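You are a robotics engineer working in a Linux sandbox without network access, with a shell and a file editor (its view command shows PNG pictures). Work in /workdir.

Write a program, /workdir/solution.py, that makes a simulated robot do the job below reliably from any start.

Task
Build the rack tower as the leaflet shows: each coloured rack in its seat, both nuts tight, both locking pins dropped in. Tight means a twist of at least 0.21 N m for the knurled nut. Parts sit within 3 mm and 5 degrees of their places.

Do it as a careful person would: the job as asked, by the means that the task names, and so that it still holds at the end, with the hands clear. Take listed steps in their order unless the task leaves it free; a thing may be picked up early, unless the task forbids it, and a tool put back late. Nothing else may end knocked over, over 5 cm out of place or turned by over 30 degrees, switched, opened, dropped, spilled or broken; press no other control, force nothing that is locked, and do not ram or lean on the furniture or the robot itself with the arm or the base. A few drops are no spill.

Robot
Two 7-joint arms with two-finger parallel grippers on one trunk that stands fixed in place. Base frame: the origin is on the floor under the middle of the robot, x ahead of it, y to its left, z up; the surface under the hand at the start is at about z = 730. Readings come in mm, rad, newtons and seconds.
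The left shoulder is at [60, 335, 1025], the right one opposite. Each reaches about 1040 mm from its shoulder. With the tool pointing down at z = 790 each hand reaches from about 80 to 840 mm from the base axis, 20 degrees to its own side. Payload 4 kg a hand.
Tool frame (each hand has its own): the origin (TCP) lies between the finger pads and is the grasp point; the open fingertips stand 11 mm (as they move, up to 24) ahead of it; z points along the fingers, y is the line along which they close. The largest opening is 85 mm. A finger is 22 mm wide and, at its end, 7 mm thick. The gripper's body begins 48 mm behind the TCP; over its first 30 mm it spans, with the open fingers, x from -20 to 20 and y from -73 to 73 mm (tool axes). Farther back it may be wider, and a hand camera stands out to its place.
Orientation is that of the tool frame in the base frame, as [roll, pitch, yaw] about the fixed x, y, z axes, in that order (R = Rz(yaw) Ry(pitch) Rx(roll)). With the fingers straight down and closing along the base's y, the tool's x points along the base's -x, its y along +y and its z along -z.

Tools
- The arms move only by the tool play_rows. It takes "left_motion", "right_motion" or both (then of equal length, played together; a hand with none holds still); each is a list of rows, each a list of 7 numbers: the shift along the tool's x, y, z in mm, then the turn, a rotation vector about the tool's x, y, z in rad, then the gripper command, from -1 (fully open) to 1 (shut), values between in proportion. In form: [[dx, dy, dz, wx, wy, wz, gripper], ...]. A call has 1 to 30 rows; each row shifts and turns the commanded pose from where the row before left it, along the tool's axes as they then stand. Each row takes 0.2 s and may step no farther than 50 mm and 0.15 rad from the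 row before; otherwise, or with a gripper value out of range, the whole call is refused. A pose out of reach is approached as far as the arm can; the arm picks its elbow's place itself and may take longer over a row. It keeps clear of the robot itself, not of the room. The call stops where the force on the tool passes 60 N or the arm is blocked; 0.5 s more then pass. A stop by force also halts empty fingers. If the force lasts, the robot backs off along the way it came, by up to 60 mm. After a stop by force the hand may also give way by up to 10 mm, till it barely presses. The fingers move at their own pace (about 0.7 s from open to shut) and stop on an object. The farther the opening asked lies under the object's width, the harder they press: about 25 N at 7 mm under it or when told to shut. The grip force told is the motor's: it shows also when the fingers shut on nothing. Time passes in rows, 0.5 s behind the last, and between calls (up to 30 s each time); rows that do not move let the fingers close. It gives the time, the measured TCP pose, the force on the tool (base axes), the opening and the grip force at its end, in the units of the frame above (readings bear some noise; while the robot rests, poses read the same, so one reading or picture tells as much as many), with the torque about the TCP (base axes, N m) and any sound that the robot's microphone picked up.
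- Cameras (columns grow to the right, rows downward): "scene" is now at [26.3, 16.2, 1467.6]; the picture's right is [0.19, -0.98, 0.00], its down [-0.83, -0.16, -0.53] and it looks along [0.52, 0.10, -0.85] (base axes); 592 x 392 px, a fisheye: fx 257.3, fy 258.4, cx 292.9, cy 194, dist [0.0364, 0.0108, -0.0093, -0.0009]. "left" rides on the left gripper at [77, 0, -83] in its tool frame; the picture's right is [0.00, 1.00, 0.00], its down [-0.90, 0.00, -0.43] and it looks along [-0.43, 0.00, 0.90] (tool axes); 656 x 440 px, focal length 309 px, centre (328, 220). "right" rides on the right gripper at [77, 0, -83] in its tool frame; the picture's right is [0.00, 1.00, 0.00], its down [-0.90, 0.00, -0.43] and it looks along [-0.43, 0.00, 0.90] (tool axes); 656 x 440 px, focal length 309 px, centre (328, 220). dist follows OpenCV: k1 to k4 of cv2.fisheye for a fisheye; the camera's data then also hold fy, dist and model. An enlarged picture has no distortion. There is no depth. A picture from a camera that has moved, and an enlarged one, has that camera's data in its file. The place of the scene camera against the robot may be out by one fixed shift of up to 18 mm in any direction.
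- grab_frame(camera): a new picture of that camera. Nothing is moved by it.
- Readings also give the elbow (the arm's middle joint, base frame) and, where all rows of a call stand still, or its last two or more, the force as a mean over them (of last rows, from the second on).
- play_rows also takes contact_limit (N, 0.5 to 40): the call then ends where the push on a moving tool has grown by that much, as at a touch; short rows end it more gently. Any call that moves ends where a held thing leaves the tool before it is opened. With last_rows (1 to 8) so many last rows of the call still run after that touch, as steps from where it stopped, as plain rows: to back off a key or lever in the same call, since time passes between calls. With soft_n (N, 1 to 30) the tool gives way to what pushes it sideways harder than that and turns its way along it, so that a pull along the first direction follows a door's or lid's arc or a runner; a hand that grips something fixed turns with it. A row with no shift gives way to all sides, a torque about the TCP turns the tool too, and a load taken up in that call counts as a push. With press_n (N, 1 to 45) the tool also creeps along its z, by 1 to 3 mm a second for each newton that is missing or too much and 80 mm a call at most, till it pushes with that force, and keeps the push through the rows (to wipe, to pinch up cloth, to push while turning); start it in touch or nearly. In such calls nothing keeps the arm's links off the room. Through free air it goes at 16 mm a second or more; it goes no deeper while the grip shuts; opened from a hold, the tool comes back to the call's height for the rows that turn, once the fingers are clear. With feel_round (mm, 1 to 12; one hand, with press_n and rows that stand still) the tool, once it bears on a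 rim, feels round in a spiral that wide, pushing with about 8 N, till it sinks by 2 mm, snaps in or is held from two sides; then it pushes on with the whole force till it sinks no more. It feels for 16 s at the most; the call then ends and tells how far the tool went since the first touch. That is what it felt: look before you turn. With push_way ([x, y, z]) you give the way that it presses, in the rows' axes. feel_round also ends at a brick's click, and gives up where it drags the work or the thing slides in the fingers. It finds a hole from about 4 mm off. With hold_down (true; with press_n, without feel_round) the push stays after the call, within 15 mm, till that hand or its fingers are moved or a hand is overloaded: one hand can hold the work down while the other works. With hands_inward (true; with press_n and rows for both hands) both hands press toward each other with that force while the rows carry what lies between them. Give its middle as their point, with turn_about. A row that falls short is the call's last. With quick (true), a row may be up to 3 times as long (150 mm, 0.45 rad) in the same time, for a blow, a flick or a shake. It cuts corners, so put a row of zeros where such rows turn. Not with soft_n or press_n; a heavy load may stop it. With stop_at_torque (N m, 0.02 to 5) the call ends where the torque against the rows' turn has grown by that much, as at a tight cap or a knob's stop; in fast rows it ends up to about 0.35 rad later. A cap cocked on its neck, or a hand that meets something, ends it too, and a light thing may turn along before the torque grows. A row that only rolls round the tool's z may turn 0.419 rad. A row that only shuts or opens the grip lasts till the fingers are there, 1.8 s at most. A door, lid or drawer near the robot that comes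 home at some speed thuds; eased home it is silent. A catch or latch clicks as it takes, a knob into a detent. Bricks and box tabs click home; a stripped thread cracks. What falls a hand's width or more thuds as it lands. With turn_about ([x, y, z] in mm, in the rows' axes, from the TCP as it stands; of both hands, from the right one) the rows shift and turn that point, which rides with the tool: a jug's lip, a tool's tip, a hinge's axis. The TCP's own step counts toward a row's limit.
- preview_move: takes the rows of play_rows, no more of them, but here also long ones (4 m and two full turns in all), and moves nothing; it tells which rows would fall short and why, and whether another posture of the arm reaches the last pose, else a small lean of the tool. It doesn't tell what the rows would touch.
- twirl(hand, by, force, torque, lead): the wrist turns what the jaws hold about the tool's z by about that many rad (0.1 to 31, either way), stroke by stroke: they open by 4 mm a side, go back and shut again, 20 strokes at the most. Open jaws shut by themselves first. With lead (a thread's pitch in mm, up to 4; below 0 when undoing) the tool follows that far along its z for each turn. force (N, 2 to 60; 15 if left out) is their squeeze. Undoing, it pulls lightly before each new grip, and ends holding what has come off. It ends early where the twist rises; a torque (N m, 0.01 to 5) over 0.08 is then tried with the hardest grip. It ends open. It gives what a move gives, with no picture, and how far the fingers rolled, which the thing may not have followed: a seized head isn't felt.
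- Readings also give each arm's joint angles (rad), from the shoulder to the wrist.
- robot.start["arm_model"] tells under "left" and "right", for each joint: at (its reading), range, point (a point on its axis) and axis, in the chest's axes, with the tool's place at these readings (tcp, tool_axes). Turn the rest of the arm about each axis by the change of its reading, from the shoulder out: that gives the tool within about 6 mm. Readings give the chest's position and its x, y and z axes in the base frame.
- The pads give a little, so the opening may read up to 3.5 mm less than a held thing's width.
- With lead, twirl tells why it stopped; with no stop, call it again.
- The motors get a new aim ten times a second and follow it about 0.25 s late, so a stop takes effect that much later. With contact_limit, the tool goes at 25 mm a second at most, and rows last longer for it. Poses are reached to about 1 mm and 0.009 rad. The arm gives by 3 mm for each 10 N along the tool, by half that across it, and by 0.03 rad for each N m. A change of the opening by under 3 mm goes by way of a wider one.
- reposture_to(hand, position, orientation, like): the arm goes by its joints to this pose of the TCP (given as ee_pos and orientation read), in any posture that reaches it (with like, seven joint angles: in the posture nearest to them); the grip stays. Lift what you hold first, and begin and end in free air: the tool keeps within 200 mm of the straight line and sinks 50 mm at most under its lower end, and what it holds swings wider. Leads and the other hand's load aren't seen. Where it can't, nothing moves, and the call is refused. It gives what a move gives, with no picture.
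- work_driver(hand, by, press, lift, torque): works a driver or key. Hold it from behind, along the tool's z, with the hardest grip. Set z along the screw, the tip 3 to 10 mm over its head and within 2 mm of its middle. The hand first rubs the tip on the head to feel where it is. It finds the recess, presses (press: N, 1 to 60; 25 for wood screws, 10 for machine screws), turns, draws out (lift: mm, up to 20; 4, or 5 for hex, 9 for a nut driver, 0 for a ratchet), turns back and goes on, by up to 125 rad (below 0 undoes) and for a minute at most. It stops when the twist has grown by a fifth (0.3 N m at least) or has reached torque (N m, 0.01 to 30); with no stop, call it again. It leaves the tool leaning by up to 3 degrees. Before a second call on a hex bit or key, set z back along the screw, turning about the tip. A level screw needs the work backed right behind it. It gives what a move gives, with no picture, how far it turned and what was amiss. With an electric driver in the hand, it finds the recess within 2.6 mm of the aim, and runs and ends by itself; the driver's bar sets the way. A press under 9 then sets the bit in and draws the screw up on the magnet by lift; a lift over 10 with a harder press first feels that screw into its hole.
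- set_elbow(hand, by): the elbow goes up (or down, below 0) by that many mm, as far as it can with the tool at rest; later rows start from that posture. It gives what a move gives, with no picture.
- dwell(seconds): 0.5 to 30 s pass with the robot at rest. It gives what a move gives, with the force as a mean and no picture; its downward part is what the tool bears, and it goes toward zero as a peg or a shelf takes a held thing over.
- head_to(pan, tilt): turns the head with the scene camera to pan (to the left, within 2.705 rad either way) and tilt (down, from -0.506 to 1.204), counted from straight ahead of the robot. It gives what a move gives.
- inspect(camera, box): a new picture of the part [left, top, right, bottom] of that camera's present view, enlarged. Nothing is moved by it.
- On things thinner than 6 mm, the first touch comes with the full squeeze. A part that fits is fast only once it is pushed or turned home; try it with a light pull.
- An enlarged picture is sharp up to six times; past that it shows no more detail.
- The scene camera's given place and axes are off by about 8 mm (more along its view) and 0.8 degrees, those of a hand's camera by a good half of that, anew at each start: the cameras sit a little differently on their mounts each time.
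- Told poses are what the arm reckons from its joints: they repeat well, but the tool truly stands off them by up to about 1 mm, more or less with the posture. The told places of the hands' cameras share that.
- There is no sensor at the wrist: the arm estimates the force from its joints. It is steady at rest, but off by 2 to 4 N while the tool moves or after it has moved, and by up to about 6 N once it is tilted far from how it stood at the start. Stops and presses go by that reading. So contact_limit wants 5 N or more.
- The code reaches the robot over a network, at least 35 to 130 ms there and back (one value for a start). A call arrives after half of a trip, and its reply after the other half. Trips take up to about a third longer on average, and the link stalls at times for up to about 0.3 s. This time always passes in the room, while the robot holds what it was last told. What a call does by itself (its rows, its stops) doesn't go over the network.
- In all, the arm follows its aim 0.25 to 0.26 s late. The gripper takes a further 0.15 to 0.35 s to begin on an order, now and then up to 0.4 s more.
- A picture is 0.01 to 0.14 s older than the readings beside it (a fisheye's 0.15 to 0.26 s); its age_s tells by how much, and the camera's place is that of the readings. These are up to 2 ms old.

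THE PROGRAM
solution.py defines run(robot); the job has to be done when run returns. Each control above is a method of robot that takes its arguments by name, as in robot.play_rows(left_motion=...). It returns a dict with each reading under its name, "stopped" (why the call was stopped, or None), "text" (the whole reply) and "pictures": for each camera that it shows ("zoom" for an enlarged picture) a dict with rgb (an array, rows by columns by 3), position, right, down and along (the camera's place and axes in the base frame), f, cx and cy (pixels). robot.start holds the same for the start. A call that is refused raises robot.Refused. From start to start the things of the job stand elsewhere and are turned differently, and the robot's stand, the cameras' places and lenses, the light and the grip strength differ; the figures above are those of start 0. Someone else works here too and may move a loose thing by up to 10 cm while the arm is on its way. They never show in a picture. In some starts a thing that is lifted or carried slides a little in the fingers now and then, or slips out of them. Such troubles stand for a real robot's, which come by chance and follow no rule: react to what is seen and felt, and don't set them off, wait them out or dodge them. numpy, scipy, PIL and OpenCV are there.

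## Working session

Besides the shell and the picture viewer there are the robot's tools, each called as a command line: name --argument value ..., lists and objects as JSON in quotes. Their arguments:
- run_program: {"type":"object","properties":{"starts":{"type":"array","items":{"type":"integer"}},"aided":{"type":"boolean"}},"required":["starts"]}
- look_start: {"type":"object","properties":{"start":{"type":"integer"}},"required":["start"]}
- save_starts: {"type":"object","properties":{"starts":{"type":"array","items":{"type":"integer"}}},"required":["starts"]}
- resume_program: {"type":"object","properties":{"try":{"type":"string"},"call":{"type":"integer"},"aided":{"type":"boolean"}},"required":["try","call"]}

Start 0 reads:
time: 0.0
left_ee_pos: [439.0, 136.6, 1049.9]
left_orientation: [3.141, 0.0, -3.142]
left_wrist_force: [0.0, 0.0, 0.0]
left_moment: [0.0, 0.0, 0.0]
left_gripper_width: 85.3
left_grasp_force: 0.1
left_joint angles: [-0.045, 0.375, -0.745, 1.487, 0.257, 1.377, 2.428]
left_elbow: [209.9, 343.9, 1418.2]
right_ee_pos: [411.5, -203.8, 1078.3]
right_orientation: [-3.141, 0.001, 3.142]
right_wrist_force: [0.0, 0.0, 0.0]
right_moment: [0.0, 0.0, 0.0]
right_gripper_width: 85.3
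right_grasp_force: 0.1
right_joint angles: [-0.487, 0.312, -1.11, 1.564, 0.281, 1.44, 2.501]
right_elbow: [165.2, -395.8, 1426.9]
chest position: [-0.0, -0.2, 1024.7]
chest axes: [[1.0, 0.0, 0.0], [0.0, 1.0, 0.0], [0.0, 0.0, 1.0]]
head pan, tilt: [0.195, 1.012]
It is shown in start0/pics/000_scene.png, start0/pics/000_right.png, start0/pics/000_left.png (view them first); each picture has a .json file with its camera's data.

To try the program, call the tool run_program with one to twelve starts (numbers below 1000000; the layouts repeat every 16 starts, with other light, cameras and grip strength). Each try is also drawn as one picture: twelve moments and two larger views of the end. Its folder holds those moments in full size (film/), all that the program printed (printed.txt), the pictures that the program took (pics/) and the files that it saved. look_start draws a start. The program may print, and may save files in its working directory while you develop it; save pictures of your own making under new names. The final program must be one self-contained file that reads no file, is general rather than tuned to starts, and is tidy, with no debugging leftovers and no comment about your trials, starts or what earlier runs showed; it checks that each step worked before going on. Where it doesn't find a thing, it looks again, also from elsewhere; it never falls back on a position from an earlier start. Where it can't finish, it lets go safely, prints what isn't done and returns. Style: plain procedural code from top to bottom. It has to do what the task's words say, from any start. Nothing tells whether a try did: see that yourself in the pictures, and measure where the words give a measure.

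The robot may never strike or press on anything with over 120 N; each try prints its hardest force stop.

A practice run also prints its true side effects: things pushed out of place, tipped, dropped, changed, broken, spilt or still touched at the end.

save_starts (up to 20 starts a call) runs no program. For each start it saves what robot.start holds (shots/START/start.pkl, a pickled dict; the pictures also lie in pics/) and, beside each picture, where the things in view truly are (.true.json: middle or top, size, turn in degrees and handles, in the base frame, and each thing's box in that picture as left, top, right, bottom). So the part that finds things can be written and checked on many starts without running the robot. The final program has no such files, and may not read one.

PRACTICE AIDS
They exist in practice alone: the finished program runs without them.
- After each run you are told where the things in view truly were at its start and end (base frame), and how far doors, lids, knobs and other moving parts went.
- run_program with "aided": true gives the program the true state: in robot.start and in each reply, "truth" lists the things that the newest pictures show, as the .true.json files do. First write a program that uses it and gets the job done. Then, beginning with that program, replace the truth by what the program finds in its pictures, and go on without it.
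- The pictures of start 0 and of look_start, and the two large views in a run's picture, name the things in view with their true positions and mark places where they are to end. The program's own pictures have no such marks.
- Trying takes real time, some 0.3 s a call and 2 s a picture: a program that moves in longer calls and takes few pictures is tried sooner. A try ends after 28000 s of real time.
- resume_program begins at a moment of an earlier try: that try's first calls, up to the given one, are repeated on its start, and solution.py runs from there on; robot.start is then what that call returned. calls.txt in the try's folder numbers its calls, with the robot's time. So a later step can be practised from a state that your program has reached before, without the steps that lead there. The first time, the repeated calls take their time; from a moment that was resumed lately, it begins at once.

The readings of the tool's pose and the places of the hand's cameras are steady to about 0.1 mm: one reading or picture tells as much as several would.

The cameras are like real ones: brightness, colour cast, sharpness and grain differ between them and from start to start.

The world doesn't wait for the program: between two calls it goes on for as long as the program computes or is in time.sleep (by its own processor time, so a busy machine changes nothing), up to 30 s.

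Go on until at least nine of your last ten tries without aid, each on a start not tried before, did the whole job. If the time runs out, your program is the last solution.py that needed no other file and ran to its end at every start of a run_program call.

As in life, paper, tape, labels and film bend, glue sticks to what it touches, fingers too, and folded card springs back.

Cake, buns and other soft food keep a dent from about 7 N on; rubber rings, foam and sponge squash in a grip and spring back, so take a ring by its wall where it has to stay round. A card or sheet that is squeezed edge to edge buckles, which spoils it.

```bash
cd /workdir; ls -laR . | head -60; cat start0/pics/*.json; nproc; free -g; python3 -c "import numpy, scipy, cv2, PIL; print(numpy.__version__, scipy.__version__, cv2.__version__, PIL.__version__)"; python3 --version
```

```text
.:
total 16
drwxr-xr-x  4 agent agent 4096 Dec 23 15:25 .
drwxr-xr-x 22 root  root  4096 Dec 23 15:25 ..
drwxr-xr-x  2 agent agent 4096 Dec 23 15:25 pics
drwxr-xr-x  3 agent agent 4096 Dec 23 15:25 start0

./pics:
total 8
drwxr-xr-x 2 agent agent 4096 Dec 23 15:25 .
drwxr-xr-x 4 agent agent 4096 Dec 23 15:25 ..

./start0:
total 12
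drwxr-xr-x 3 agent agent 4096 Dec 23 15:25 .
drwxr-xr-x 4 agent agent 4096 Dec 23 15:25 ..
drwxr-xr-x 2 agent agent 4096 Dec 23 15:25 pics

./start0/pics:
total 1260
drwxr-xr-x 2 agent agent   4096 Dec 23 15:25 .
drwxr-xr-x 3 agent agent   4096 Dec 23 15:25 ..
-rw-r--r-- 1 agent agent    193 Jan  1  1970 000_left.json
-rw-r--r-- 1 agent agent 434598 Jan  1  1970 000_left.png
-rw-r--r-- 1 agent agent    192 Jan  1  1970 000_right.json
-rw-r--r-- 1 agent agent 440452 Jan  1  1970 000_right.png
-rw-r--r-- 1 agent agent    271 Jan  1  1970 000_scene.json
-rw-r--r-- 1 agent agent 386777 Jan  1  1970 000_scene.png
{"position": [362.1, 136.6, 1132.2], "right": [-0.0009, 1.0, 0.0014], "down": [0.9026, 0.0002, 0.4305], "along": [0.4305, 0.0016, -0.9026], "f": 308.6, "cx": 328.0, "cy": 220.0, "age_s": 0.029}{"position": [334.6, -203.7, 1161.4], "right": [-0.0019, 1.0, 0.0016], "down": [0.902, 0.0009, 0.4315], "along": [0.4315, 0.0022, -0.902], "f": 308.6, "cx": 328.0, "cy": 220.0, "age_s": 0.048}{"position": [26.3, 16.2, 1467.6], "right": [0.1936, -0.9811, 0.0], "down": [-0.8324, -0.1643, -0.5293], "along": [0.5193, 0.1025, -0.8484], "f": 257.3, "cx": 292.9, "cy": 194.0, "fy": 258.4, "dist": [0.0364, 0.0108, -0.0093, -0.0009], "model": "fisheye", "age_s": 0.175}2
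               total        used        free      shared  buff/cache   available
Mem:               3           0           3           0           0           3
Swap:              0           0           0
2.3.5 1.16.1 4.12.0 12.3.0
Python 3.13.15
```

View /workdir/start0/pics/000_scene.png

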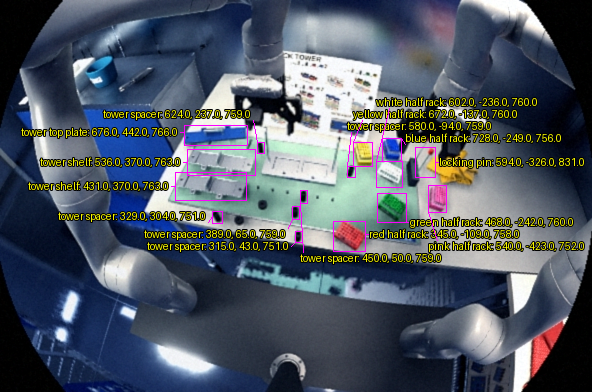

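View /workdir/start0/pics/000_right.png

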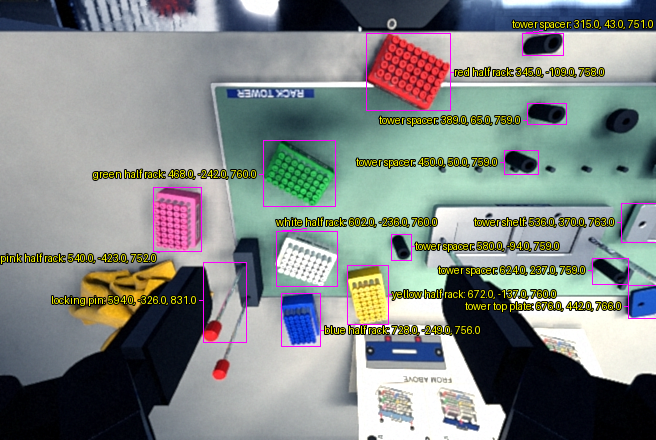

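View /workdir/start0/pics/000_left.png

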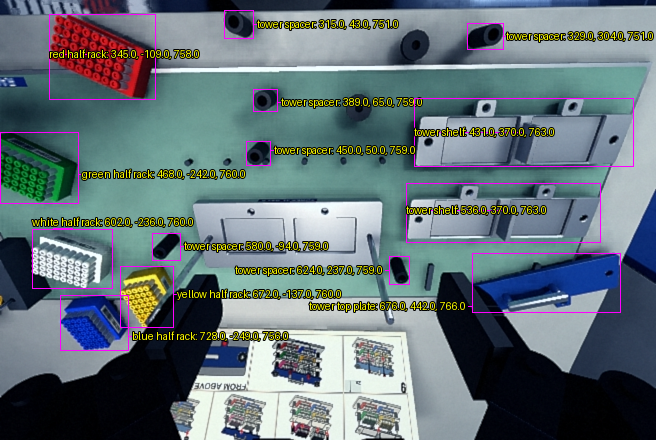

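save_starts --starts '[0,1,2,3,4,5,6,7,8,9,10,11,12,13,14,15]'

```text
shots/0: start.pkl, pics/000_scene.true.json, pics/000_right.true.json, pics/000_left.true.json
shots/1: start.pkl, pics/000_scene.true.json, pics/000_right.true.json, pics/000_left.true.json
shots/2: start.pkl, pics/000_scene.true.json, pics/000_right.true.json, pics/000_left.true.json
shots/3: start.pkl, pics/000_scene.true.json, pics/000_right.true.json, pics/000_left.true.json
shots/4: start.pkl, pics/000_scene.true.json, pics/000_right.true.json, pics/000_left.true.json
shots/5: start.pkl, pics/000_scene.true.json, pics/000_right.true.json, pics/000_left.true.json
shots/6: start.pkl, pics/000_scene.true.json, pics/000_right.true.json, pics/000_left.true.json
shots/7: start.pkl, pics/000_scene.true.json, pics/000_right.true.json, pics/000_left.true.json
shots/8: start.pkl, pics/000_scene.true.json, pics/000_right.true.json, pics/000_left.true.json
shots/9: start.pkl, pics/000_scene.true.json, pics/000_right.true.json, pics/000_left.true.json
shots/10: start.pkl, pics/000_scene.true.json, pics/000_right.true.json, pics/000_left.true.json
shots/11: start.pkl, pics/000_scene.true.json, pics/000_right.true.json, pics/000_left.true.json
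shots/12: start.pkl, pics/000_scene.true.json, pics/000_right.true.json, pics/000_left.true.json
shots/13: start.pkl, pics/000_scene.true.json, pics/000_right.true.json, pics/000_left.true.json
shots/14: start.pkl, pics/000_scene.true.json, pics/000_right.true.json, pics/000_left.true.json
shots/15: start.pkl, pics/000_scene.true.json, pics/000_right.true.json, pics/000_left.true.json
```

```bash
cd /workdir; ls -la shots/0 shots/0/pics; cat shots/0/pics/000_scene.true.json; echo; cat shots/0/pics/000_left.true.json; echo; python3 -c "
import pickle
s=pickle.load(open('shots/0/start.pkl','rb'))
for k,v in s.items():
    if k=='pictures':
        for c,p in v.items(): print(c,{a:(b if a!='rgb' else b.shape) for a,b in p.items()})
    else: print(k,':',v)
"
```

```text
shots/0:
total 2388
drwxr-xr-x  3 agent agent    4096 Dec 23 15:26 .
drwxr-xr-x 18 agent agent    4096 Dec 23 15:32 ..
drwxr-xr-x  2 agent agent    4096 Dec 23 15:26 pics
-rw-r--r--  1 agent agent 2432860 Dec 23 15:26 start.pkl

shots/0/pics:
total 1252
drwxr-xr-x 2 agent agent   4096 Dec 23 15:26 .
drwxr-xr-x 3 agent agent   4096 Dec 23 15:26 ..
-rw-r--r-- 1 agent agent    193 Jan  1  1970 000_left.json
-rw-r--r-- 1 agent agent 426212 Jan  1  1970 000_left.png
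-rw-r--r-- 1 agent agent   2715 Jan  1  1970 000_left.true.json
-rw-r--r-- 1 agent agent    192 Jan  1  1970 000_right.json
-rw-r--r-- 1 agent agent 436124 Jan  1  1970 000_right.png
-rw-r--r-- 1 agent agent   2726 Jan  1  1970 000_right.true.json
-rw-r--r-- 1 agent agent    271 Jan  1  1970 000_scene.json
-rw-r--r-- 1 agent agent 379444 Jan  1  1970 000_scene.png
-rw-r--r-- 1 agent agent   2787 Jan  1  1970 000_scene.true.json
{"time_s": 0.0, "things": [{"name": "blue half rack", "centre": [728.0, -249.0, 756.0], "size": [82.0, 53.0, 44.0], "yaw": -172.0, "tilt": 6, "foot_top_z": [730.0, 783.0], "box": [382, 138, 401, 161]}, {"name": "tower spacer", "centre": [580.0, -94.0, 759.0], "size": [20.0, 19.0, 42.0], "yaw": -138.0, "tilt": 0, "foot_top_z": [738.0, 780.0], "box": [347, 166, 355, 177]}, {"name": "red half rack", "centre": [345.0, -109.0, 758.0], "size": [82.0, 53.0, 44.0], "yaw": 65.0, "tilt": 9, "foot_top_z": [730.0, 786.0], "box": [333, 221, 365, 251]}, {"name": "tower spacer", "centre": [389.0, 65.0, 759.0], "size": [20.0, 19.0, 42.0], "yaw": 82.0, "tilt": 0, "foot_top_z": [738.0, 780.0], "box": [292, 206, 299, 219]}, {"name": "tower shelf", "centre": [431.0, 370.0, 763.0], "size": [250.0, 77.0, 35.0], "yaw": -90.0, "tilt": 0, "foot_top_z": [746.0, 781.0], "box": [175, 172, 246, 200]}, {"name": "yellow half rack", "centre": [672.0, -137.0, 760.0], "size": [82.0, 53.0, 44.0], "yaw": -167.0, "tilt": 0, "foot_top_z": [738.0, 782.0], "box": [353, 142, 372, 166]}, {"name": "tower spacer", "centre": [315.0, 43.0, 751.0], "size": [20.0, 19.0, 42.0], "yaw": -97.0, "tilt": 0, "foot_top_z": [730.0, 772.0], "box": [295, 231, 302, 242]}, {"name": "green half rack", "centre": [468.0, -242.0, 760.0], "size": [82.0, 53.0, 44.0], "yaw": 59.0, "tilt": 0, "foot_top_z": [738.0,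 782.0], "box": [377, 193, 406, 222]}, {"name": "tower spacer", "centre": [329.0, 304.0, 751.0], "size": [20.0, 19.0, 42.0], "yaw": -10.0, "tilt": 0, "foot_top_z": [730.0, 772.0], "box": [212, 211, 222, 223]}, {"name": "tower shelf", "centre": [536.0, 370.0, 763.0], "size": [250.0, 77.0, 35.0], "yaw": -90.0, "tilt": 0, "foot_top_z": [746.0, 781.0], "box": [187, 149, 255, 175]}, {"name": "white half rack", "centre": [602.0, -236.0, 760.0], "size": [82.0, 53.0, 44.0], "yaw": -113.0, "tilt": 0, "foot_top_z": [738.0, 782.0], "box": [376, 161, 402, 187]}, {"name": "tower spacer", "centre": [450.0, 50.0, 759.0], "size": [20.0, 19.0, 42.0], "yaw": -32.0, "tilt": 0, "foot_top_z": [738.0, 780.0], "box": [300, 190, 307, 203]}, {"name": "pink half rack", "centre": [540.0, -423.0, 752.0], "size": [82.0, 53.0, 44.0], "yaw": -10.0, "tilt": 0, "foot_top_z": [730.0, 774.0], "box": [428, 185, 446, 212]}, {"name": "tower spacer", "centre": [624.0, 237.0, 759.0], "size": [20.0, 19.0, 42.0], "yaw": -40.0, "tilt": 0, "foot_top_z": [738.0, 780.0], "box": [257, 142, 264, 153]}, {"name": "tower top plate", "centre": [676.0, 442.0, 766.0], "size": [250.0, 77.0, 40.0], "yaw": 108.0, "tilt": 3, "foot_top_z": [738.0, 794.0], "box": [184, 125, 247, 145]}, {"name": "locking pin", "centre": [594.0, -326.0, 831.0], "size": [16.0, 16.0, 178.0], "yaw": -90.0, "tilt": 1, "foot_top_z": [742.0, 920.0], "box": [415, 147, 435, 177]}]}
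{"time_s": 0.0, "things": [{"name": "blue half rack", "centre": [728.0, -249.0, 756.0], "size": [82.0, 53.0, 44.0], "yaw": -172.0, "tilt": 6, "foot_top_z": [730.0, 783.0], "box": [60, 295, 128, 350]}, {"name": "tower spacer", "centre": [580.0, -94.0, 759.0], "size": [20.0, 19.0, 42.0], "yaw": -138.0, "tilt": 0, "foot_top_z": [738.0, 780.0], "box": [152, 233, 180, 260]}, {"name": "red half rack", "centre": [345.0, -109.0, 758.0], "size": [82.0, 53.0, 44.0], "yaw": 65.0, "tilt": 9, "foot_top_z": [730.0, 786.0], "box": [49, 14, 155, 99]}, {"name": "tower spacer", "centre": [389.0, 65.0, 759.0], "size": [20.0, 19.0, 42.0], "yaw": 82.0, "tilt": 0, "foot_top_z": [738.0, 780.0], "box": [253, 89, 277, 111]}, {"name": "tower shelf", "centre": [431.0, 370.0, 763.0], "size": [250.0, 77.0, 35.0], "yaw": -90.0, "tilt": 0, "foot_top_z": [746.0, 781.0], "box": [414, 98, 633, 166]}, {"name": "yellow half rack", "centre": [672.0, -137.0, 760.0], "size": [82.0, 53.0, 44.0], "yaw": -167.0, "tilt": 0, "foot_top_z": [738.0, 782.0], "box": [120, 266, 173, 327]}, {"name": "tower spacer", "centre": [315.0, 43.0, 751.0], "size": [20.0, 19.0, 42.0], "yaw": -97.0, "tilt": 0, "foot_top_z": [730.0, 772.0], "box": [224, 10, 253, 38]}, {"name": "green half rack", "centre": [468.0, -242.0, 760.0], "size": [82.0, 53.0, 44.0], "yaw": 59.0, "tilt": 0, "foot_top_z": [738.0, 782.0], "box": [0, 132, 78, 203]}, {"name": "tower spacer", "centre": [329.0, 304.0, 751.0], "size": [20.0, 19.0, 42.0], "yaw": -10.0, "tilt": 0, "foot_top_z": [730.0, 772.0], "box": [467, 23, 503, 49]}, {"name": "tower shelf", "centre": [536.0, 370.0, 763.0], "size": [250.0, 77.0, 35.0], "yaw": -90.0, "tilt": 0, "foot_top_z": [746.0, 781.0], "box": [406, 183, 600, 242]}, {"name": "white half rack", "centre": [602.0, -236.0, 760.0], "size":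 [82.0, 53.0, 44.0], "yaw": -113.0, "tilt": 0, "foot_top_z": [738.0, 782.0], "box": [32, 229, 112, 288]}, {"name": "tower spacer", "centre": [450.0, 50.0, 759.0], "size": [20.0, 19.0, 42.0], "yaw": -32.0, "tilt": 0, "foot_top_z": [738.0, 780.0], "box": [246, 141, 270, 165]}, {"name": "pink half rack", "centre": [540.0, -423.0, 752.0], "size": [82.0, 53.0, 44.0], "yaw": -10.0, "tilt": 0, "foot_top_z": [730.0, 774.0]}, {"name": "tower spacer", "centre": [624.0, 237.0, 759.0], "size": [20.0, 19.0, 42.0], "yaw": -40.0, "tilt": 0, "foot_top_z": [738.0, 780.0], "box": [389, 256, 409, 284]}, {"name": "tower top plate", "centre": [676.0, 442.0, 766.0], "size": [250.0, 77.0, 40.0], "yaw": 108.0, "tilt": 3, "foot_top_z": [738.0, 794.0], "box": [472, 253, 620, 312]}, {"name": "locking pin", "centre": [594.0, -326.0, 831.0], "size": [16.0, 16.0, 178.0], "yaw": -90.0, "tilt": 1, "foot_top_z": [742.0, 920.0]}]}
stopped : None
text : time: 0.0
left_ee_pos: [439.0, 136.6, 1049.9]
left_orientation: [3.141, 0.0, -3.142]
left_wrist_force: [0.0, 0.0, 0.0]
left_moment: [0.0, 0.0, 0.0]
left_gripper_width: 85.3
left_grasp_force: 0.1
left_joint angles: [-0.045, 0.375, -0.745, 1.487, 0.257, 1.377, 2.428]
left_elbow: [209.9, 343.9, 1418.2]
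right_ee_pos: [411.5, -203.8, 1078.3]
right_orientation: [-3.141, 0.001, 3.142]
right_wrist_force: [0.0, 0.0, 0.0]
right_moment: [0.0, 0.0, 0.0]
right_gripper_width: 85.3
right_grasp_force: 0.1
right_joint angles: [-0.487, 0.312, -1.11, 1.564, 0.281, 1.44, 2.501]
right_elbow: [165.2, -395.8, 1426.9]
chest position: [-0.0, -0.2, 1024.7]
chest axes: [[1.0, 0.0, 0.0], [0.0, 1.0, 0.0], [0.0, 0.0, 1.0]]
head pan, tilt: [0.195, 1.012]
time : 0.0
left_ee_pos : [439.0, 136.6, 1049.9]
left_orientation : [3.141, 0.0, -3.142]
left_wrist_force : [0.0, 0.0, 0.0]
left_moment : [0.0, 0.0, 0.0]
left_gripper_width : 85.3
left_grasp_force : 0.1
left_joint angles : [-0.045, 0.375, -0.745, 1.487, 0.257, 1.377, 2.428]
left_elbow : [209.9, 343.9, 1418.2]
right_ee_pos : [411.5, -203.8, 1078.3]
right_orientation : [-3.141, 0.001, 3.142]
right_wrist_force : [0.0, 0.0, 0.0]
right_moment : [0.0, 0.0, 0.0]
right_gripper_width : 85.3
right_grasp_force : 0.1
right_joint angles : [-0.487, 0.312, -1.11, 1.564, 0.281, 1.44, 2.501]
right_elbow : [165.2, -395.8, 1426.9]
chest position : [-0.0, -0.2, 1024.7]
chest axes : [[1.0, 0.0, 0.0], [0.0, 1.0, 0.0], [0.0, 0.0, 1.0]]
head pan, tilt : [0.195, 1.012]
scene {'position': array([  26.3,   16.2, 1467.6]), 'right': array([ 0.1936, -0.9811,  0.    ]), 'down': array([-0.8324, -0.1643, -0.5293]), 'along': array([ 0.5193,  0.1025, -0.8484]), 'f': 257.3, 'cx': 292.9, 'cy': 194.0, 'fy': 258.4, 'dist': array([ 0.0364,  0.0108, -0.0093, -0.0009]), 'model': 'fisheye', 'age_s': 0.175, 'rgb': (392, 592, 3)}
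right {'position': array([ 334.6, -203.7, 1161.4]), 'right': array([-0.0019,  1.    ,  0.0016]), 'down': array([9.020e-01, 9.000e-04, 4.315e-01]), 'along': array([ 0.4315,  0.0022, -0.902 ]), 'f': 308.6, 'cx': 328.0, 'cy': 220.0, 'age_s': 0.048, 'rgb': (440, 656, 3)}
left {'position': array([ 362.1,  136.6, 1132.2]), 'right': array([-9.0e-04,  1.0e+00,  1.4e-03]), 'down': array([9.026e-01, 2.000e-04, 4.305e-01]), 'along': array([ 0.4305,  0.0016, -0.9026]), 'f': 308.6, 'cx': 328.0, 'cy': 220.0, 'age_s': 0.029, 'rgb': (440, 656, 3)}
arm_model : {'left': {'at': [-0.04503, 0.37542, -0.74438, 1.48772, 0.25604, 1.37759, 2.4281], 'range': [[-3.05433, 3.05433], [-2.19911, 2.19911], [-3.05433, 3.05433], [0.03491, 2.53073], [-3.05433, 3.05433], [-2.04204, 2.04204], [-3.05433, 3.05433]], 'point': [[60.0, 330.0, -128.4], [59.8, 335.4, 0.0], [136.5, 345.2, 195.7], [209.8, 343.8, 393.0], [360.6, 205.0, 354.7], [439.1, 136.8, 334.4], [439.1, 136.7, 166.9]], 'axis': [[0.0, 0.0, -1.0], [-0.045, 0.999, 0.0], [0.3663, 0.0165, 0.9304], [0.5966, 0.7631, -0.2484], [0.742, -0.6425, -0.1916], [0.6546, 0.7559, 0.0002], [0.0004, -0.0001, -1.0]], 'slides': [False, False, False, False, False, False, False], 'tcp': [439.1, 136.7, 24.9], 'tool_axes': [[-1.0, 0.0002, -0.0004], [0.0002, 1.0, -0.0001], [0.0004, -0.0001, -1.0]]}, 'right': {'at': [-0.48677, 0.31154, -1.11073, 1.56416, 0.28135, 1.43955, 2.50088], 'range': [[-3.05433, 3.05433], [-2.19911, 2.19911], [-3.05433, 3.05433], [0.03491, 2.53073], [-3.05433, 3.05433], [-2.04204, 2.04204], [-3.05433, 3.05433]], 'point': [[60.0, -330.0, -128.4], [57.5, -334.8, 0.0], [111.5, -370.6, 200.3], [165.0, -395.7, 402.3], [327.1, -267.0, 376.9], [411.2, -204.0, 363.2], [411.3, -203.9, 195.7]], 'axis': [[0.0, 0.0, 1.0], [0.4678, 0.8838, 0.0], [-0.2709, 0.1434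, -0.9519], [-0.546, 0.7915, 0.2746], [-0.7945, -0.5932, 0.1299], [-0.5983, 0.8012, -0.0006], [-0.0013, -0.0001, 1.0]], 'slides': [False, False, False, False, False, False, False], 'tcp': [411.5, -203.8, 53.7], 'tool_axes': [[-1.0, -0.0008, -0.0013], [-0.0008, 1.0, 0.0001], [0.0013, 0.0001, -1.0]]}}
```

```bash
cd /workdir; mkdir -p view; python3 -c "
from PIL import Image
for cam in ['scene','left','right']:
  for half in range(2):
    ims=[Image.open(f'shots/{i}/pics/000_{cam}.png') for i in range(half*8,half*8+8)]
    w,h=ims[0].size
    M=Image.new('RGB',(w*3,h*3))
    for k,im in enumerate(ims): M.paste(im,((k%3)*w,(k//3)*h))
    M.save(f'view/all_{cam}_{half}.png')
"

```

```text
(no output)
```

View /workdir/view/all_scene_0.png

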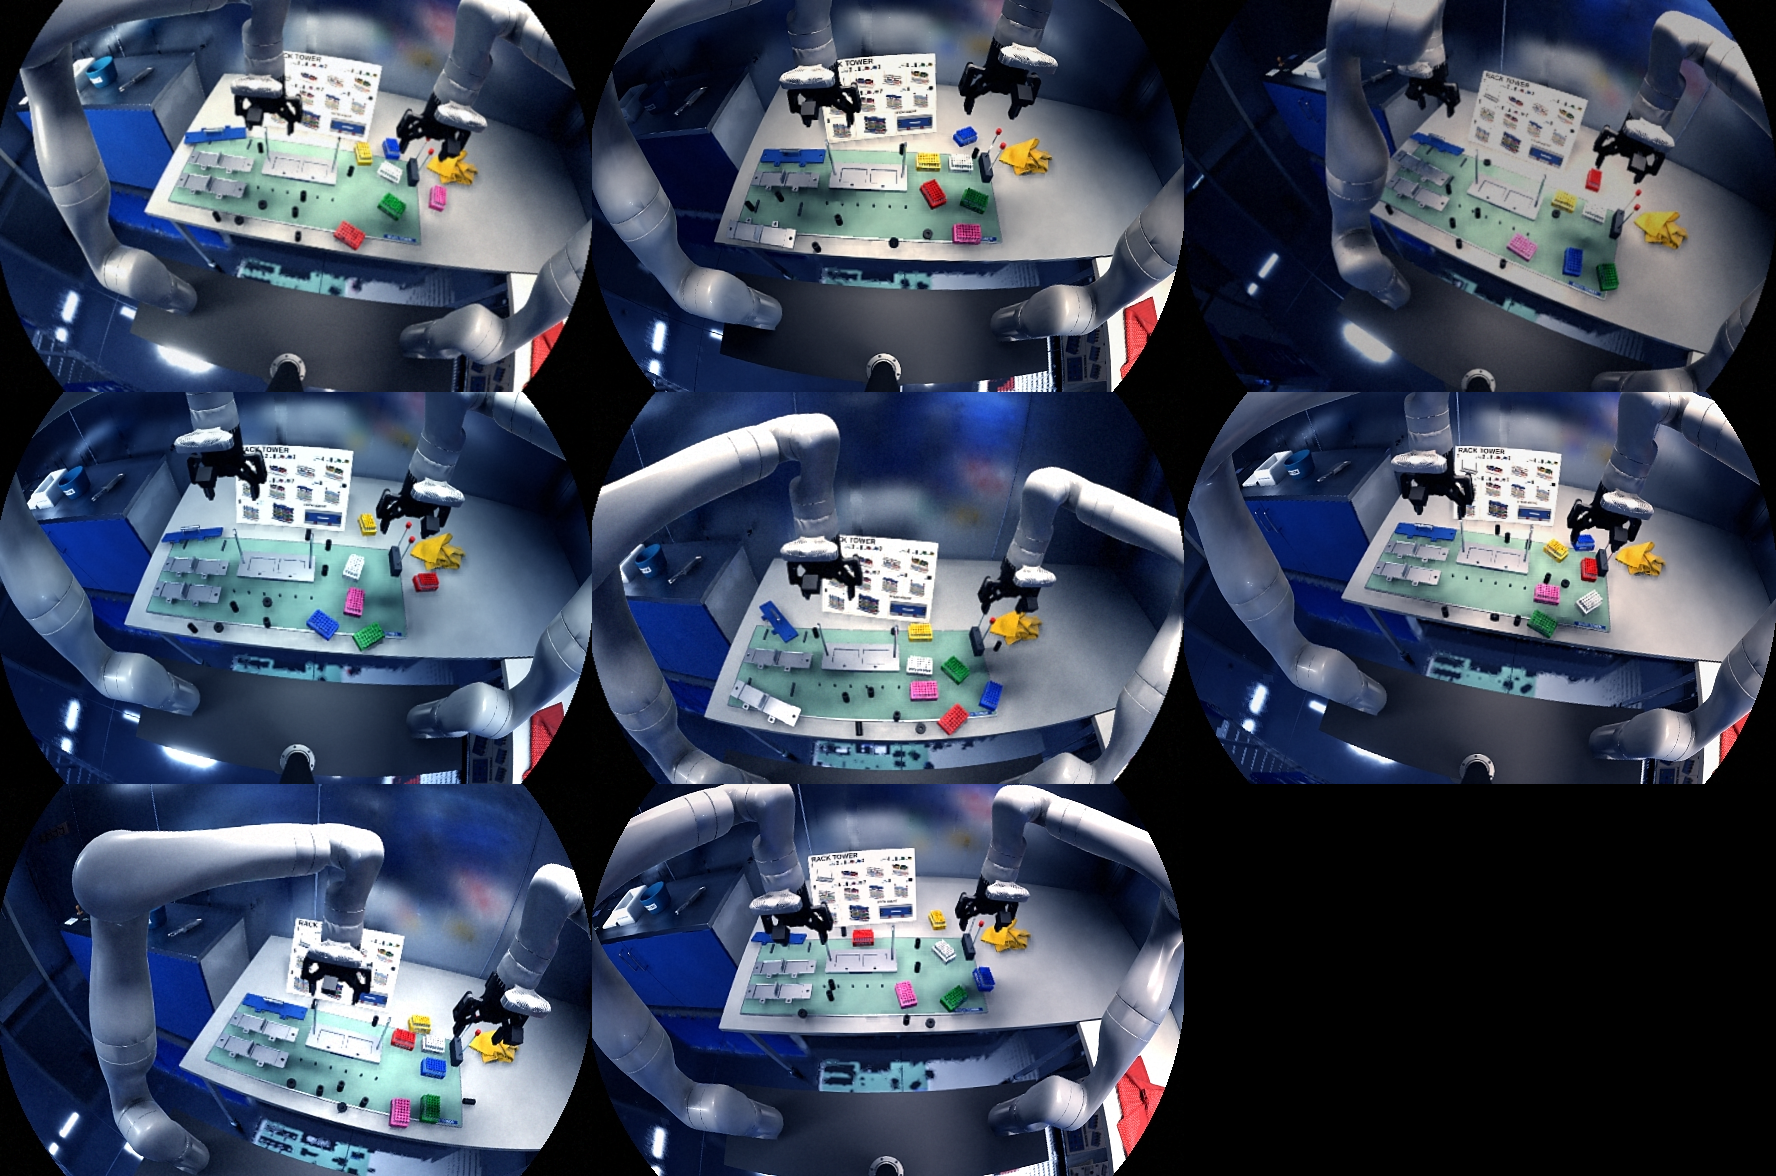

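View /workdir/view/all_scene_1.png

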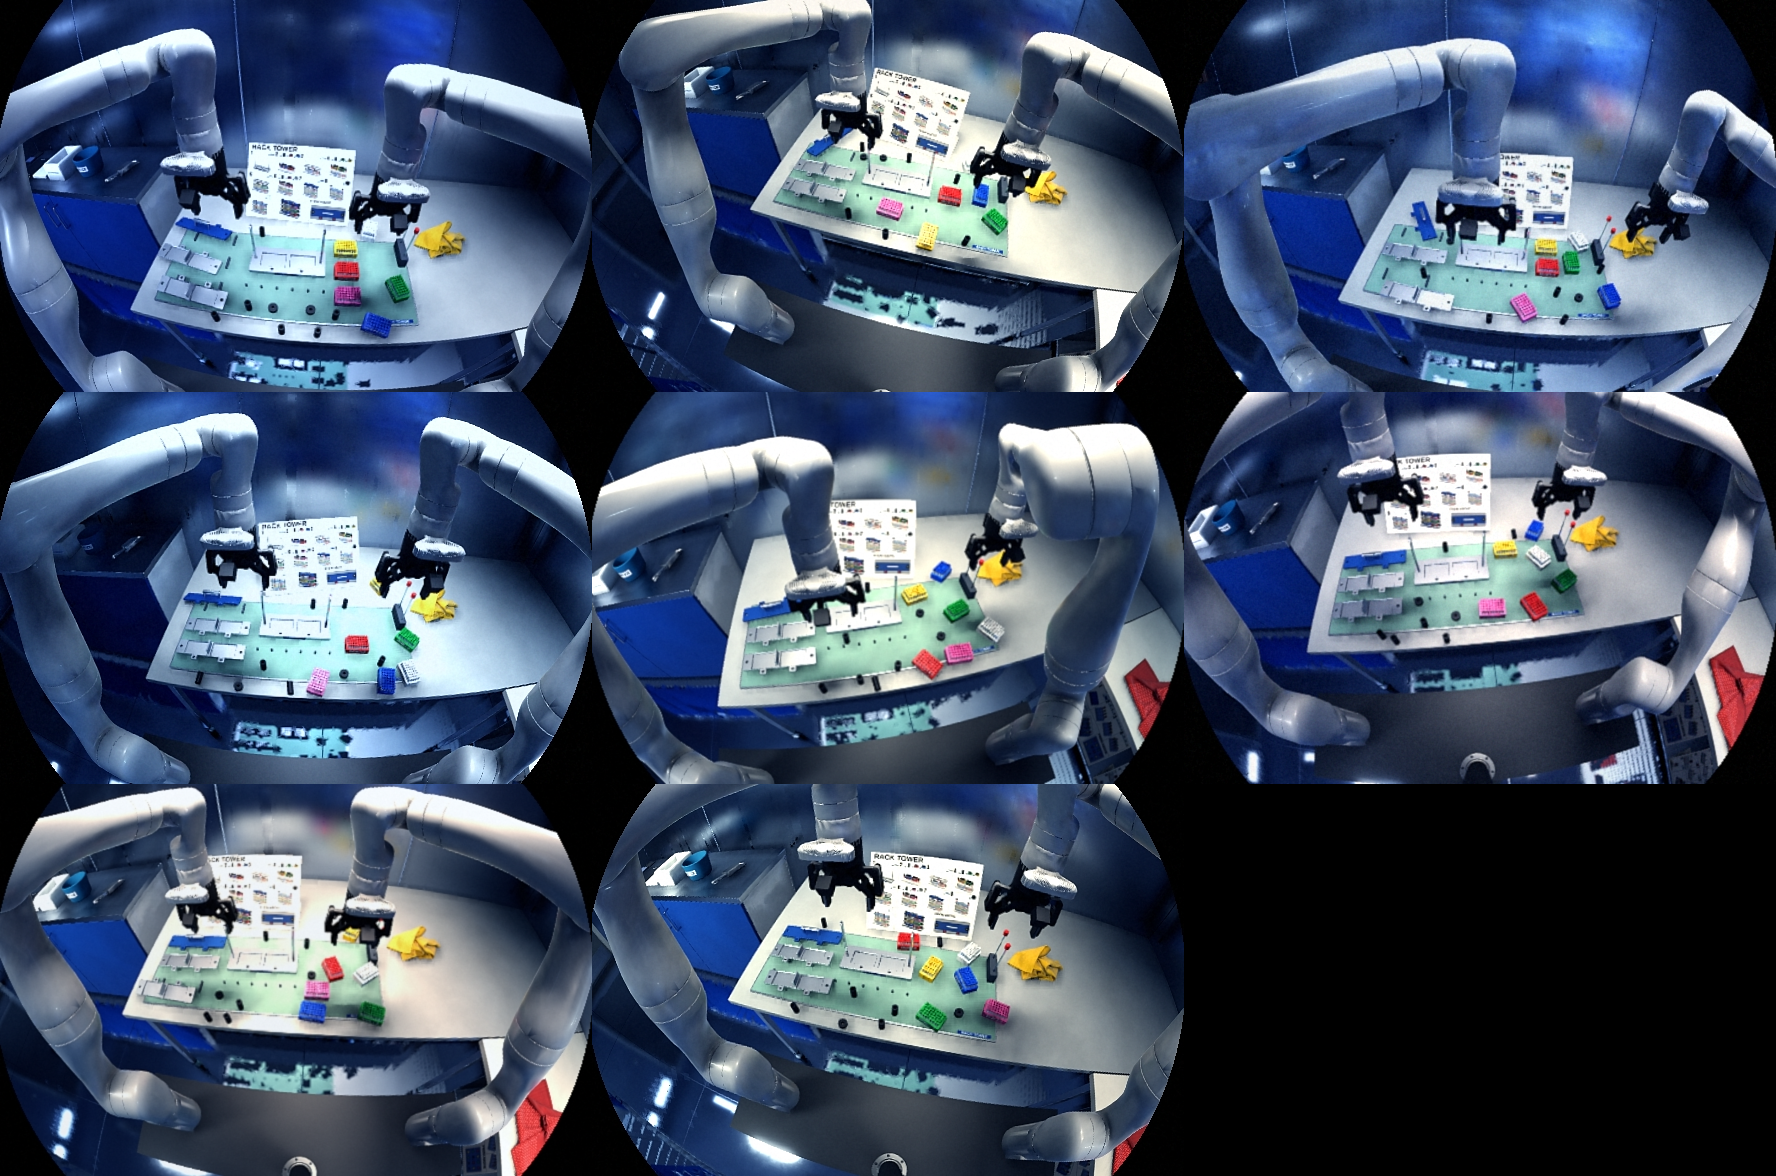

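```bash
cd /workdir; python3 -c "
import json,pickle
for i in range(16):
    d={}
    for cam in ['scene','left','right']:
        for t in json.load(open(f'shots/{i}/pics/000_{cam}.true.json'))['things']:
            d[(t['name'],tuple(t['centre']))]=t
    s=pickle.load(open(f'shots/{i}/start.pkl','rb'))
    print('---',i,s['left_ee_pos'],s['right_ee_pos'],s['head pan, tilt'], s['chest position'],[ (c,p['rgb'].shape,p['f']) for c,p in s['pictures'].items()])
    print('; '.join(f\"{t['name'].replace('tower ','').replace(' half rack','')} {[int(v) for v in t['centre']]} y{int(t['yaw'])}\"+(f\" t{t['tilt']}\" if t['tilt'] else '') for k,t in sorted(d.items())))
"
```

```text
--- 0 [439.0, 136.6, 1049.9] [411.5, -203.8, 1078.3] [0.195, 1.012] [-0.0, -0.2, 1024.7] [('scene', (392, 592, 3), 257.3), ('right', (440, 656, 3), 308.6), ('left', (440, 656, 3), 308.6)]
blue [728, -249, 756] y-172 t6; green [468, -242, 760] y59; locking pin [594, -326, 831] y-90 t1; pink [540, -423, 752] y-10; red [345, -109, 758] y65 t9; shelf [431, 370, 763] y-90; shelf [536, 370, 763] y-90; spacer [315, 43, 751] y-97; spacer [329, 304, 751] y-10; spacer [389, 65, 759] y82; spacer [450, 50, 759] y-32; spacer [580, -94, 759] y-138; spacer [624, 237, 759] y-40; top plate [676, 442, 766] y108 t3; white [602, -236, 760] y-113; yellow [672, -137, 760] y-167
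--- 1 [436.3, 143.1, 1071.4] [420.3, -186.0, 1138.3] [0.047, 1.026] [-0.0, -0.0, 1025.0] [('scene', (392, 592, 3), 257.3), ('right', (440, 656, 3), 308.6), ('left', (440, 656, 3), 308.6)]
blue [730, -275, 752] y-61; green [440, -266, 760] y-114; locking pin [544, -326, 831] y-90 t1; pink [325, -228, 760] y-92; red [459, -131, 760] y-153; shelf [300, 412, 754] y87 t9; shelf [486, 370, 763] y-90; spacer [264, 211, 751] y-3; spacer [352, 155, 759] y158; spacer [380, 466, 759] y-5; spacer [422, 366, 759] y-21; spacer [636, -30, 759] y-139; spacer [638, -297, 759] y-9; top plate [591, 370, 766] y-90; white [585, -235, 760] y-90; yellow [585, -120, 760] y-90
--- 2 [483.9, 399.0, 1065.9] [450.5, -91.5, 1095.4] [0.466, 0.934] [-0.2, -0.0, 1024.7] [('scene', (392, 592, 3), 257.3), ('right', (440, 656, 3), 308.6), ('left', (440, 656, 3), 308.6)]
blue [378, -110, 760] y11; green [375, -231, 760] y26; locking pin [544, -226, 831] y-90 t1; pink [359, 55, 760] y79; red [744, -107, 752] y-177; shelf [381, 470, 763] y-90; shelf [488, 527, 762] y-96 t3; spacer [284, 515, 751] y-130; spacer [285, 87, 751] y-6; spacer [285, 236, 751] y-176; spacer [337, 288, 759] y18; spacer [407, 232, 759] y155; spacer [449, 368, 759] y-123; top plate [643, 548, 761] y-92 t18; white [585, -135, 760] y-90; yellow [585, -20, 760] y-90
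--- 3 [424.3, 178.7, 1130.2] [421.9, -183.5, 1065.9] [0.106, 1.023] [0.2, -0.1, 1024.7] [('scene', (392, 592, 3), 257.3), ('right', (440, 656, 3), 308.6), ('left', (440, 656, 3), 308.6)]
blue [324, -34, 760] y-123; green [298, -171, 758] y-57 t9; locking pin [544, -276, 831] y-90 t1; pink [405, -128, 760] y171; red [508, -387, 752] y-80; shelf [381, 420, 763] y-90; shelf [486, 420, 763] y-90; spacer [269, 355, 751] y134; spacer [312, 128, 759] y-173; spacer [352, 236, 759] y-26; spacer [511, -31, 759] y-8; spacer [619, -39, 759] y64; spacer [677, 36, 740] y87 t90; top plate [643, 488, 762] y-80 t18; white [533, -127, 760] y-17; yellow [748, -188, 752] y11
--- 4 [444.6, 120.0, 1114.9] [462.9, -284.6, 1051.4] [0.007, 0.733] [-0.3, 0.0, 1024.8] [('scene', (392, 592, 3), 257.3), ('right', (440, 656, 3), 308.6), ('left', (440, 656, 3), 308.6)]
blue [367, -332, 760] y-29; green [466, -229, 760] y-141; locking pin [544, -326, 831] y-90 t1; pink [395, -120, 760] y-90; red [301, -200, 759] y-50 t9; shelf [322, 377, 757] y-106 t8; shelf [486, 370, 763] y-90; spacer [281, 71, 740] y97 t90; spacer [314, -36, 759] y-76; spacer [369, 114, 759] y17; spacer [389, 40, 759] y-84; spacer [556, -405, 751] y120; spacer [607, 248, 759] y-161; top plate [669, 432, 756] y-135 t3; white [481, -113, 760] y83; yellow [618, -125, 760] y-90
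--- 5 [423.2, 179.3, 1108.2] [431.8, -158.6, 1082.2] [0.206, 0.991] [-0.1, 0.0, 1025.0] [('scene', (392, 592, 3), 257.3), ('right', (440, 656, 3), 308.6), ('left', (440, 656, 3), 308.6)]
blue [768, -257, 757] y109 t7; green [388, -113, 757] y69 t8; locking pin [644, -326, 831] y-90 t1; pink [495, -120, 760] y-90; red [632, -271, 760] y-179; shelf [481, 370, 763] y-90; shelf [586, 370, 763] y-90; spacer [370, 191, 751] y-151; spacer [385, -34, 751] y-31; spacer [557, -116, 759] y-116; spacer [700, -38, 759] y-43; spacer [717, 44, 759] y-106; spacer [761, 88, 751] y-2; top plate [691, 370, 766] y-90; white [490, -265, 760] y-49; yellow [696, -145, 760] y-126
--- 6 [452.8, 80.5, 1076.4] [397.4, -230.9, 1108.3] [0.33, 0.721] [0.1, -0.2, 1024.8] [('scene', (392, 592, 3), 257.3), ('right', (440, 656, 3), 308.6), ('left', (440, 656, 3), 308.6)]
blue [540, -285, 760] y-90; green [392, -275, 760] y-180; locking pin [594, -376, 831] y-90 t1; pink [362, -180, 760] y3; red [633, -172, 760] y-96; shelf [431, 320, 763] y-90; shelf [536, 320, 763] y-90; spacer [368, -68, 759] y106; spacer [370, 66, 759] y75; spacer [401, 10, 759] y153; spacer [448, -425, 740] y3 t90; spacer [686, -60, 759] y-54; spacer [718, 180, 740] y91 t90; top plate [641, 320, 766] y-90; white [635, -285, 760] y-90; yellow [726, -235, 755] y96 t8
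--- 7 [424.1, 177.9, 1072.4] [486.2, -243.4, 1048.5] [-0.005, 0.942] [-0.0, 0.1, 1024.9] [('scene', (392, 592, 3), 257.3), ('right', (440, 656, 3), 308.6), ('left', (440, 656, 3), 308.6)]
blue [528, -355, 758] y6 t13; green [452, -232, 760] y-55; locking pin [644, -326, 831] y-90 t1; pink [471, -72, 760] y14; red [726, 77, 760] y-87; shelf [481, 370, 763] y-90; shelf [586, 370, 763] y-90; spacer [382, -69, 751] y-41; spacer [468, 176, 759] y160; spacer [511, 175, 759] y-51; spacer [579, -119, 759] y24; spacer [691, -130, 759] y132; spacer [780, 160, 740] y98 t90; top plate [754, 443, 756] y-98 t7; white [650, -225, 760] y33; yellow [833, -227, 752] y-170
--- 8 [411.8, 204.6, 1123.5] [437.7, -140.3, 1074.5] [0.098, 0.7] [-0.1, -0.1, 1024.7] [('scene', (392, 592, 3), 257.3), ('right', (440, 656, 3), 308.6), ('left', (440, 656, 3), 308.6)]
blue [350, -205, 758] y70 t11; green [477, -288, 760] y-163; locking pin [594, -326, 831] y-90 t1; pink [445, -120, 760] y-90; red [540, -120, 760] y-90; shelf [412, 380, 763] y85 t9; shelf [544, 435, 763] y82 t3; spacer [323, -31, 751] y-153; spacer [324, 72, 751] y-45; spacer [336, 274, 751] y-174; spacer [379, -82, 759] y85; spacer [385, 180, 759] y-145; spacer [689, 191, 759] y19; top plate [704, 436, 759] y77 t13; white [731, -220, 756] y-17 t5; yellow [635, -120, 760] y-90
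--- 9 [495.0, 223.1, 1057.6] [440.7, -133.4, 1060.4] [0.262, 0.894] [0.0, -0.4, 1024.7] [('scene', (392, 592, 3), 257.3), ('right', (440, 656, 3), 308.6), ('left', (440, 656, 3), 308.6)]
blue [677, -186, 760] y-5; green [573, -242, 760] y51; locking pin [694, -274, 831] y-90 t1; pink [530, 126, 760] y84; red [640, -70, 760] y-90; shelf [531, 420, 763] y-90; shelf [636, 420, 763] y-90; spacer [434, 118, 751] y-94; spacer [469, -141, 759] y-44; spacer [472, 256, 759] y-52; spacer [728, -88, 759] y-121; spacer [788, 112, 759] y82; spacer [809, 317, 751] y167; top plate [832, 480, 761] y161 t5; white [826, -152, 756] y-77 t9; yellow [457, -15, 760] y175 t11
--- 10 [372.0, 56.2, 1128.2] [427.1, -336.4, 1104.2] [0.143, 0.674] [0.0, 0.2, 1024.9] [('scene', (392, 592, 3), 257.3), ('right', (440, 656, 3), 308.6), ('left', (440, 656, 3), 308.6)]
blue [482, -386, 760] y-165; green [620, -262, 760] y-177; locking pin [644, -376, 831] y-90 t1; pink [427, -88, 760] y33; red [590, -170, 760] y-90; shelf [417, 263, 755] y-93; shelf [586, 320, 763] y-90; spacer [379, 16, 751] y-49; spacer [394, -218, 751] y-178; spacer [490, -198, 759] y81; spacer [508, 256, 759] y-160; spacer [595, -373, 759] y-53; spacer [767, -100, 740] y-94 t90; top plate [785, 349, 756] y-151 t3; white [724, -304, 760] y-157; yellow [685, -170, 760] y-90
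--- 11 [438.7, 137.8, 1119.0] [410.7, -206.8, 1139.5] [0.059, 0.731] [-0.1, -0.1, 1024.8] [('scene', (392, 592, 3), 257.3), ('right', (440, 656, 3), 308.6), ('left', (440, 656, 3), 308.6)]
blue [403, -277, 759] y174 t10; green [568, -387, 760] y44; locking pin [644, -376, 831] y-90 t1; pink [398, -55, 758] y-17 t9; red [544, -191, 760] y-91; shelf [481, 320, 763] y-90; shelf [586, 320, 763] y-90; spacer [379, 32, 740] y98 t90; spacer [382, 334, 740] y90 t90; spacer [444, 124, 759] y-114; spacer [475, -269, 759] y66; spacer [728, -35, 759] y57; spacer [737, -163, 759] y70; top plate [739, 385, 762] y-92 t19; white [430, -361, 760] y-168; yellow [863, -333, 752] y25
--- 12 [373.8, 46.8, 1044.7] [463.1, -351.4, 1036.8] [-0.166, 0.843] [0.0, 0.1, 1024.8] [('scene', (392, 592, 3), 257.3), ('right', (440, 656, 3), 308.6), ('left', (440, 656, 3), 308.6)]
blue [720, -351, 757] y-49 t6; green [524, -344, 760] y109; locking pin [594, -426, 831] y-90 t1; pink [364, -295, 760] y-94; red [352, -190, 759] y-142 t9; shelf [431, 270, 763] y-90; shelf [536, 270, 763] y-90; spacer [325, -28, 740] y96 t90; spacer [328, 128, 751] y8; spacer [340, 16, 751] y21; spacer [361, -100, 759] y-144; spacer [482, 43, 759] y173; spacer [685, -52, 759] y-117; top plate [658, 306, 766] y95; white [422, -434, 760] y33; yellow [622, -215, 760] y103
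--- 13 [441.0, 130.8, 1114.2] [480.4, -254.4, 1055.7] [-0.096, 0.991] [-0.0, 0.1, 1024.7] [('scene', (392, 592, 3), 257.3), ('right', (440, 656, 3), 308.6), ('left', (440, 656, 3), 308.6)]
blue [729, -306, 756] y145 t5; green [480, -354, 760] y119; locking pin [594, -376, 831] y-90 t1; pink [401, -91, 760] y-93; red [394, -224, 760] y-157; shelf [431, 320, 763] y-90; shelf [536, 320, 763] y-90; spacer [317, 55, 751] y127; spacer [323, 212, 751] y-132; spacer [343, 258, 751] y2; spacer [369, 120, 759] y150; spacer [668, 47, 759] y29; spacer [729, -223, 740] y86 t90; top plate [641, 320, 766] y-90; white [587, -284, 760] y-148; yellow [635, -170, 760] y-90
--- 14 [476.7, 260.6, 1041.3] [451.6, -90.2, 1043.8] [0.093, 0.955] [-0.0, 0.2, 1024.8] [('scene', (392, 592, 3), 257.3), ('right', (440, 656, 3), 308.6), ('left', (440, 656, 3), 308.6)]
blue [415, -8, 760] y-97; green [420, -200, 760] y-107; locking pin [644, -226, 831] y-90 t1; pink [495, -20, 760] y-90; red [590, -74, 760] y22; shelf [462, 526, 763] y86 t10; shelf [586, 470, 763] y-90; spacer [370, 327, 751] y-156; spacer [373, 260, 751] y-103; spacer [421, 226, 759] y-178; spacer [702, 23, 759] y-159; spacer [732, 185, 759] y16; spacer [779, -83, 740] y-97 t90; top plate [691, 470, 766] y-90; white [576, -193, 760] y-53; yellow [789, -160, 755] y154 t4
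--- 15 [417.3, 193.2, 1128.4] [434.8, -150.1, 1123.2] [0.227, 0.972] [0.2, 0.1, 1024.8] [('scene', (392, 592, 3), 257.3), ('right', (440, 656, 3), 308.6), ('left', (440, 656, 3), 308.6)]
blue [554, -133, 760] y28; green [393, -32, 760] y-116; locking pin [594, -226, 831] y-90 t1; pink [453, -240, 760] y-104; red [680, 89, 760] y-81; shelf [418, 433, 763] y-87; shelf [536, 470, 763] y-90; spacer [328, 399, 751] y-105; spacer [339, 112, 751] y-1; spacer [390, 82, 759] y-97; spacer [425, 225, 759] y-140; spacer [720, 445, 751] y77; spacer [723, -27, 740] y98 t90; top plate [641, 470, 766] y-90; white [673, -141, 760] y-36; yellow [574, -9, 760] y157
```

```bash
cd /workdir; mkdir -p dev; cat > solution.py <<'EOF'
import numpy as np, pickle, json
from scipy.spatial.transform import Rotation as Rot
from PIL import Image

def pose(r, hand):
    return np.array(r[hand+'_ee_pos'],float), Rot.from_euler('xyz', r[hand+'_orientation']).as_matrix()

def rows_to(p0,R0,p1,R1,grip,step=45,turn=0.14):
    rv = Rot.from_matrix(R0.T@R1).as_rotvec()
    n = int(max(1,np.ceil(np.linalg.norm(p1-p0)/step),np.ceil(np.linalg.norm(rv)/turn)))
    rows=[];R=R0
    for i in range(n):
        rows.append(list(R.T@((p1-p0)/n))+list(rv/n)+[grip])
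        R=R@Rot.from_rotvec(rv/n).as_matrix()
    return [[float(v) for v in r] for r in rows]

def run(robot):
    st={'r':robot.start}
    def go(hand,p,R,grip=-1):
        p0,R0=pose(st['r'],hand)
        rows=rows_to(p0,R0,np.array(p,float),R,grip)
        for i in range(0,len(rows),30):
            st['r']=robot.play_rows(**{hand+'_motion':rows[i:i+30]})
        print(st['r']['text'])
        print(list(st['r'].keys()), list(st['r'].get('pictures',{}).keys()))
    def shot(cam,name,box=None):
        r=robot.inspect(camera=cam,box=box) if box else robot.grab_frame(camera=cam)
        print(r['text'])
        for k,p in r['pictures'].items():
            print(k,p['rgb'].shape,{a:b for a,b in p.items() if a!='rgb'})
            Image.fromarray(p['rgb']).save(f'{name}_{k}.png')
        return r
    D=np.diag([-1.,1,-1])
    go('left',[380,330,1100],D)
    shot('scene','s0')
    shot('scene','s1',[240,35,390,150])
    print(json.dumps(robot.start.get('truth')))
    # tool leaning forward
    R=Rot.from_euler('y',-0.55).as_matrix()@D
    go('right',[620,-200,1100],D)
    go('left',[620,90,1080],R)
    r=shot('left','l0')
    print(json.dumps(r.get('truth')))
    for i,b in enumerate([[100,0,328,150],[328,0,556,150],[100,120,328,270],[328,120,556,270]]):
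        shot('left',f'l{i+1}',b)
EOF
```

```text
(no output)
```

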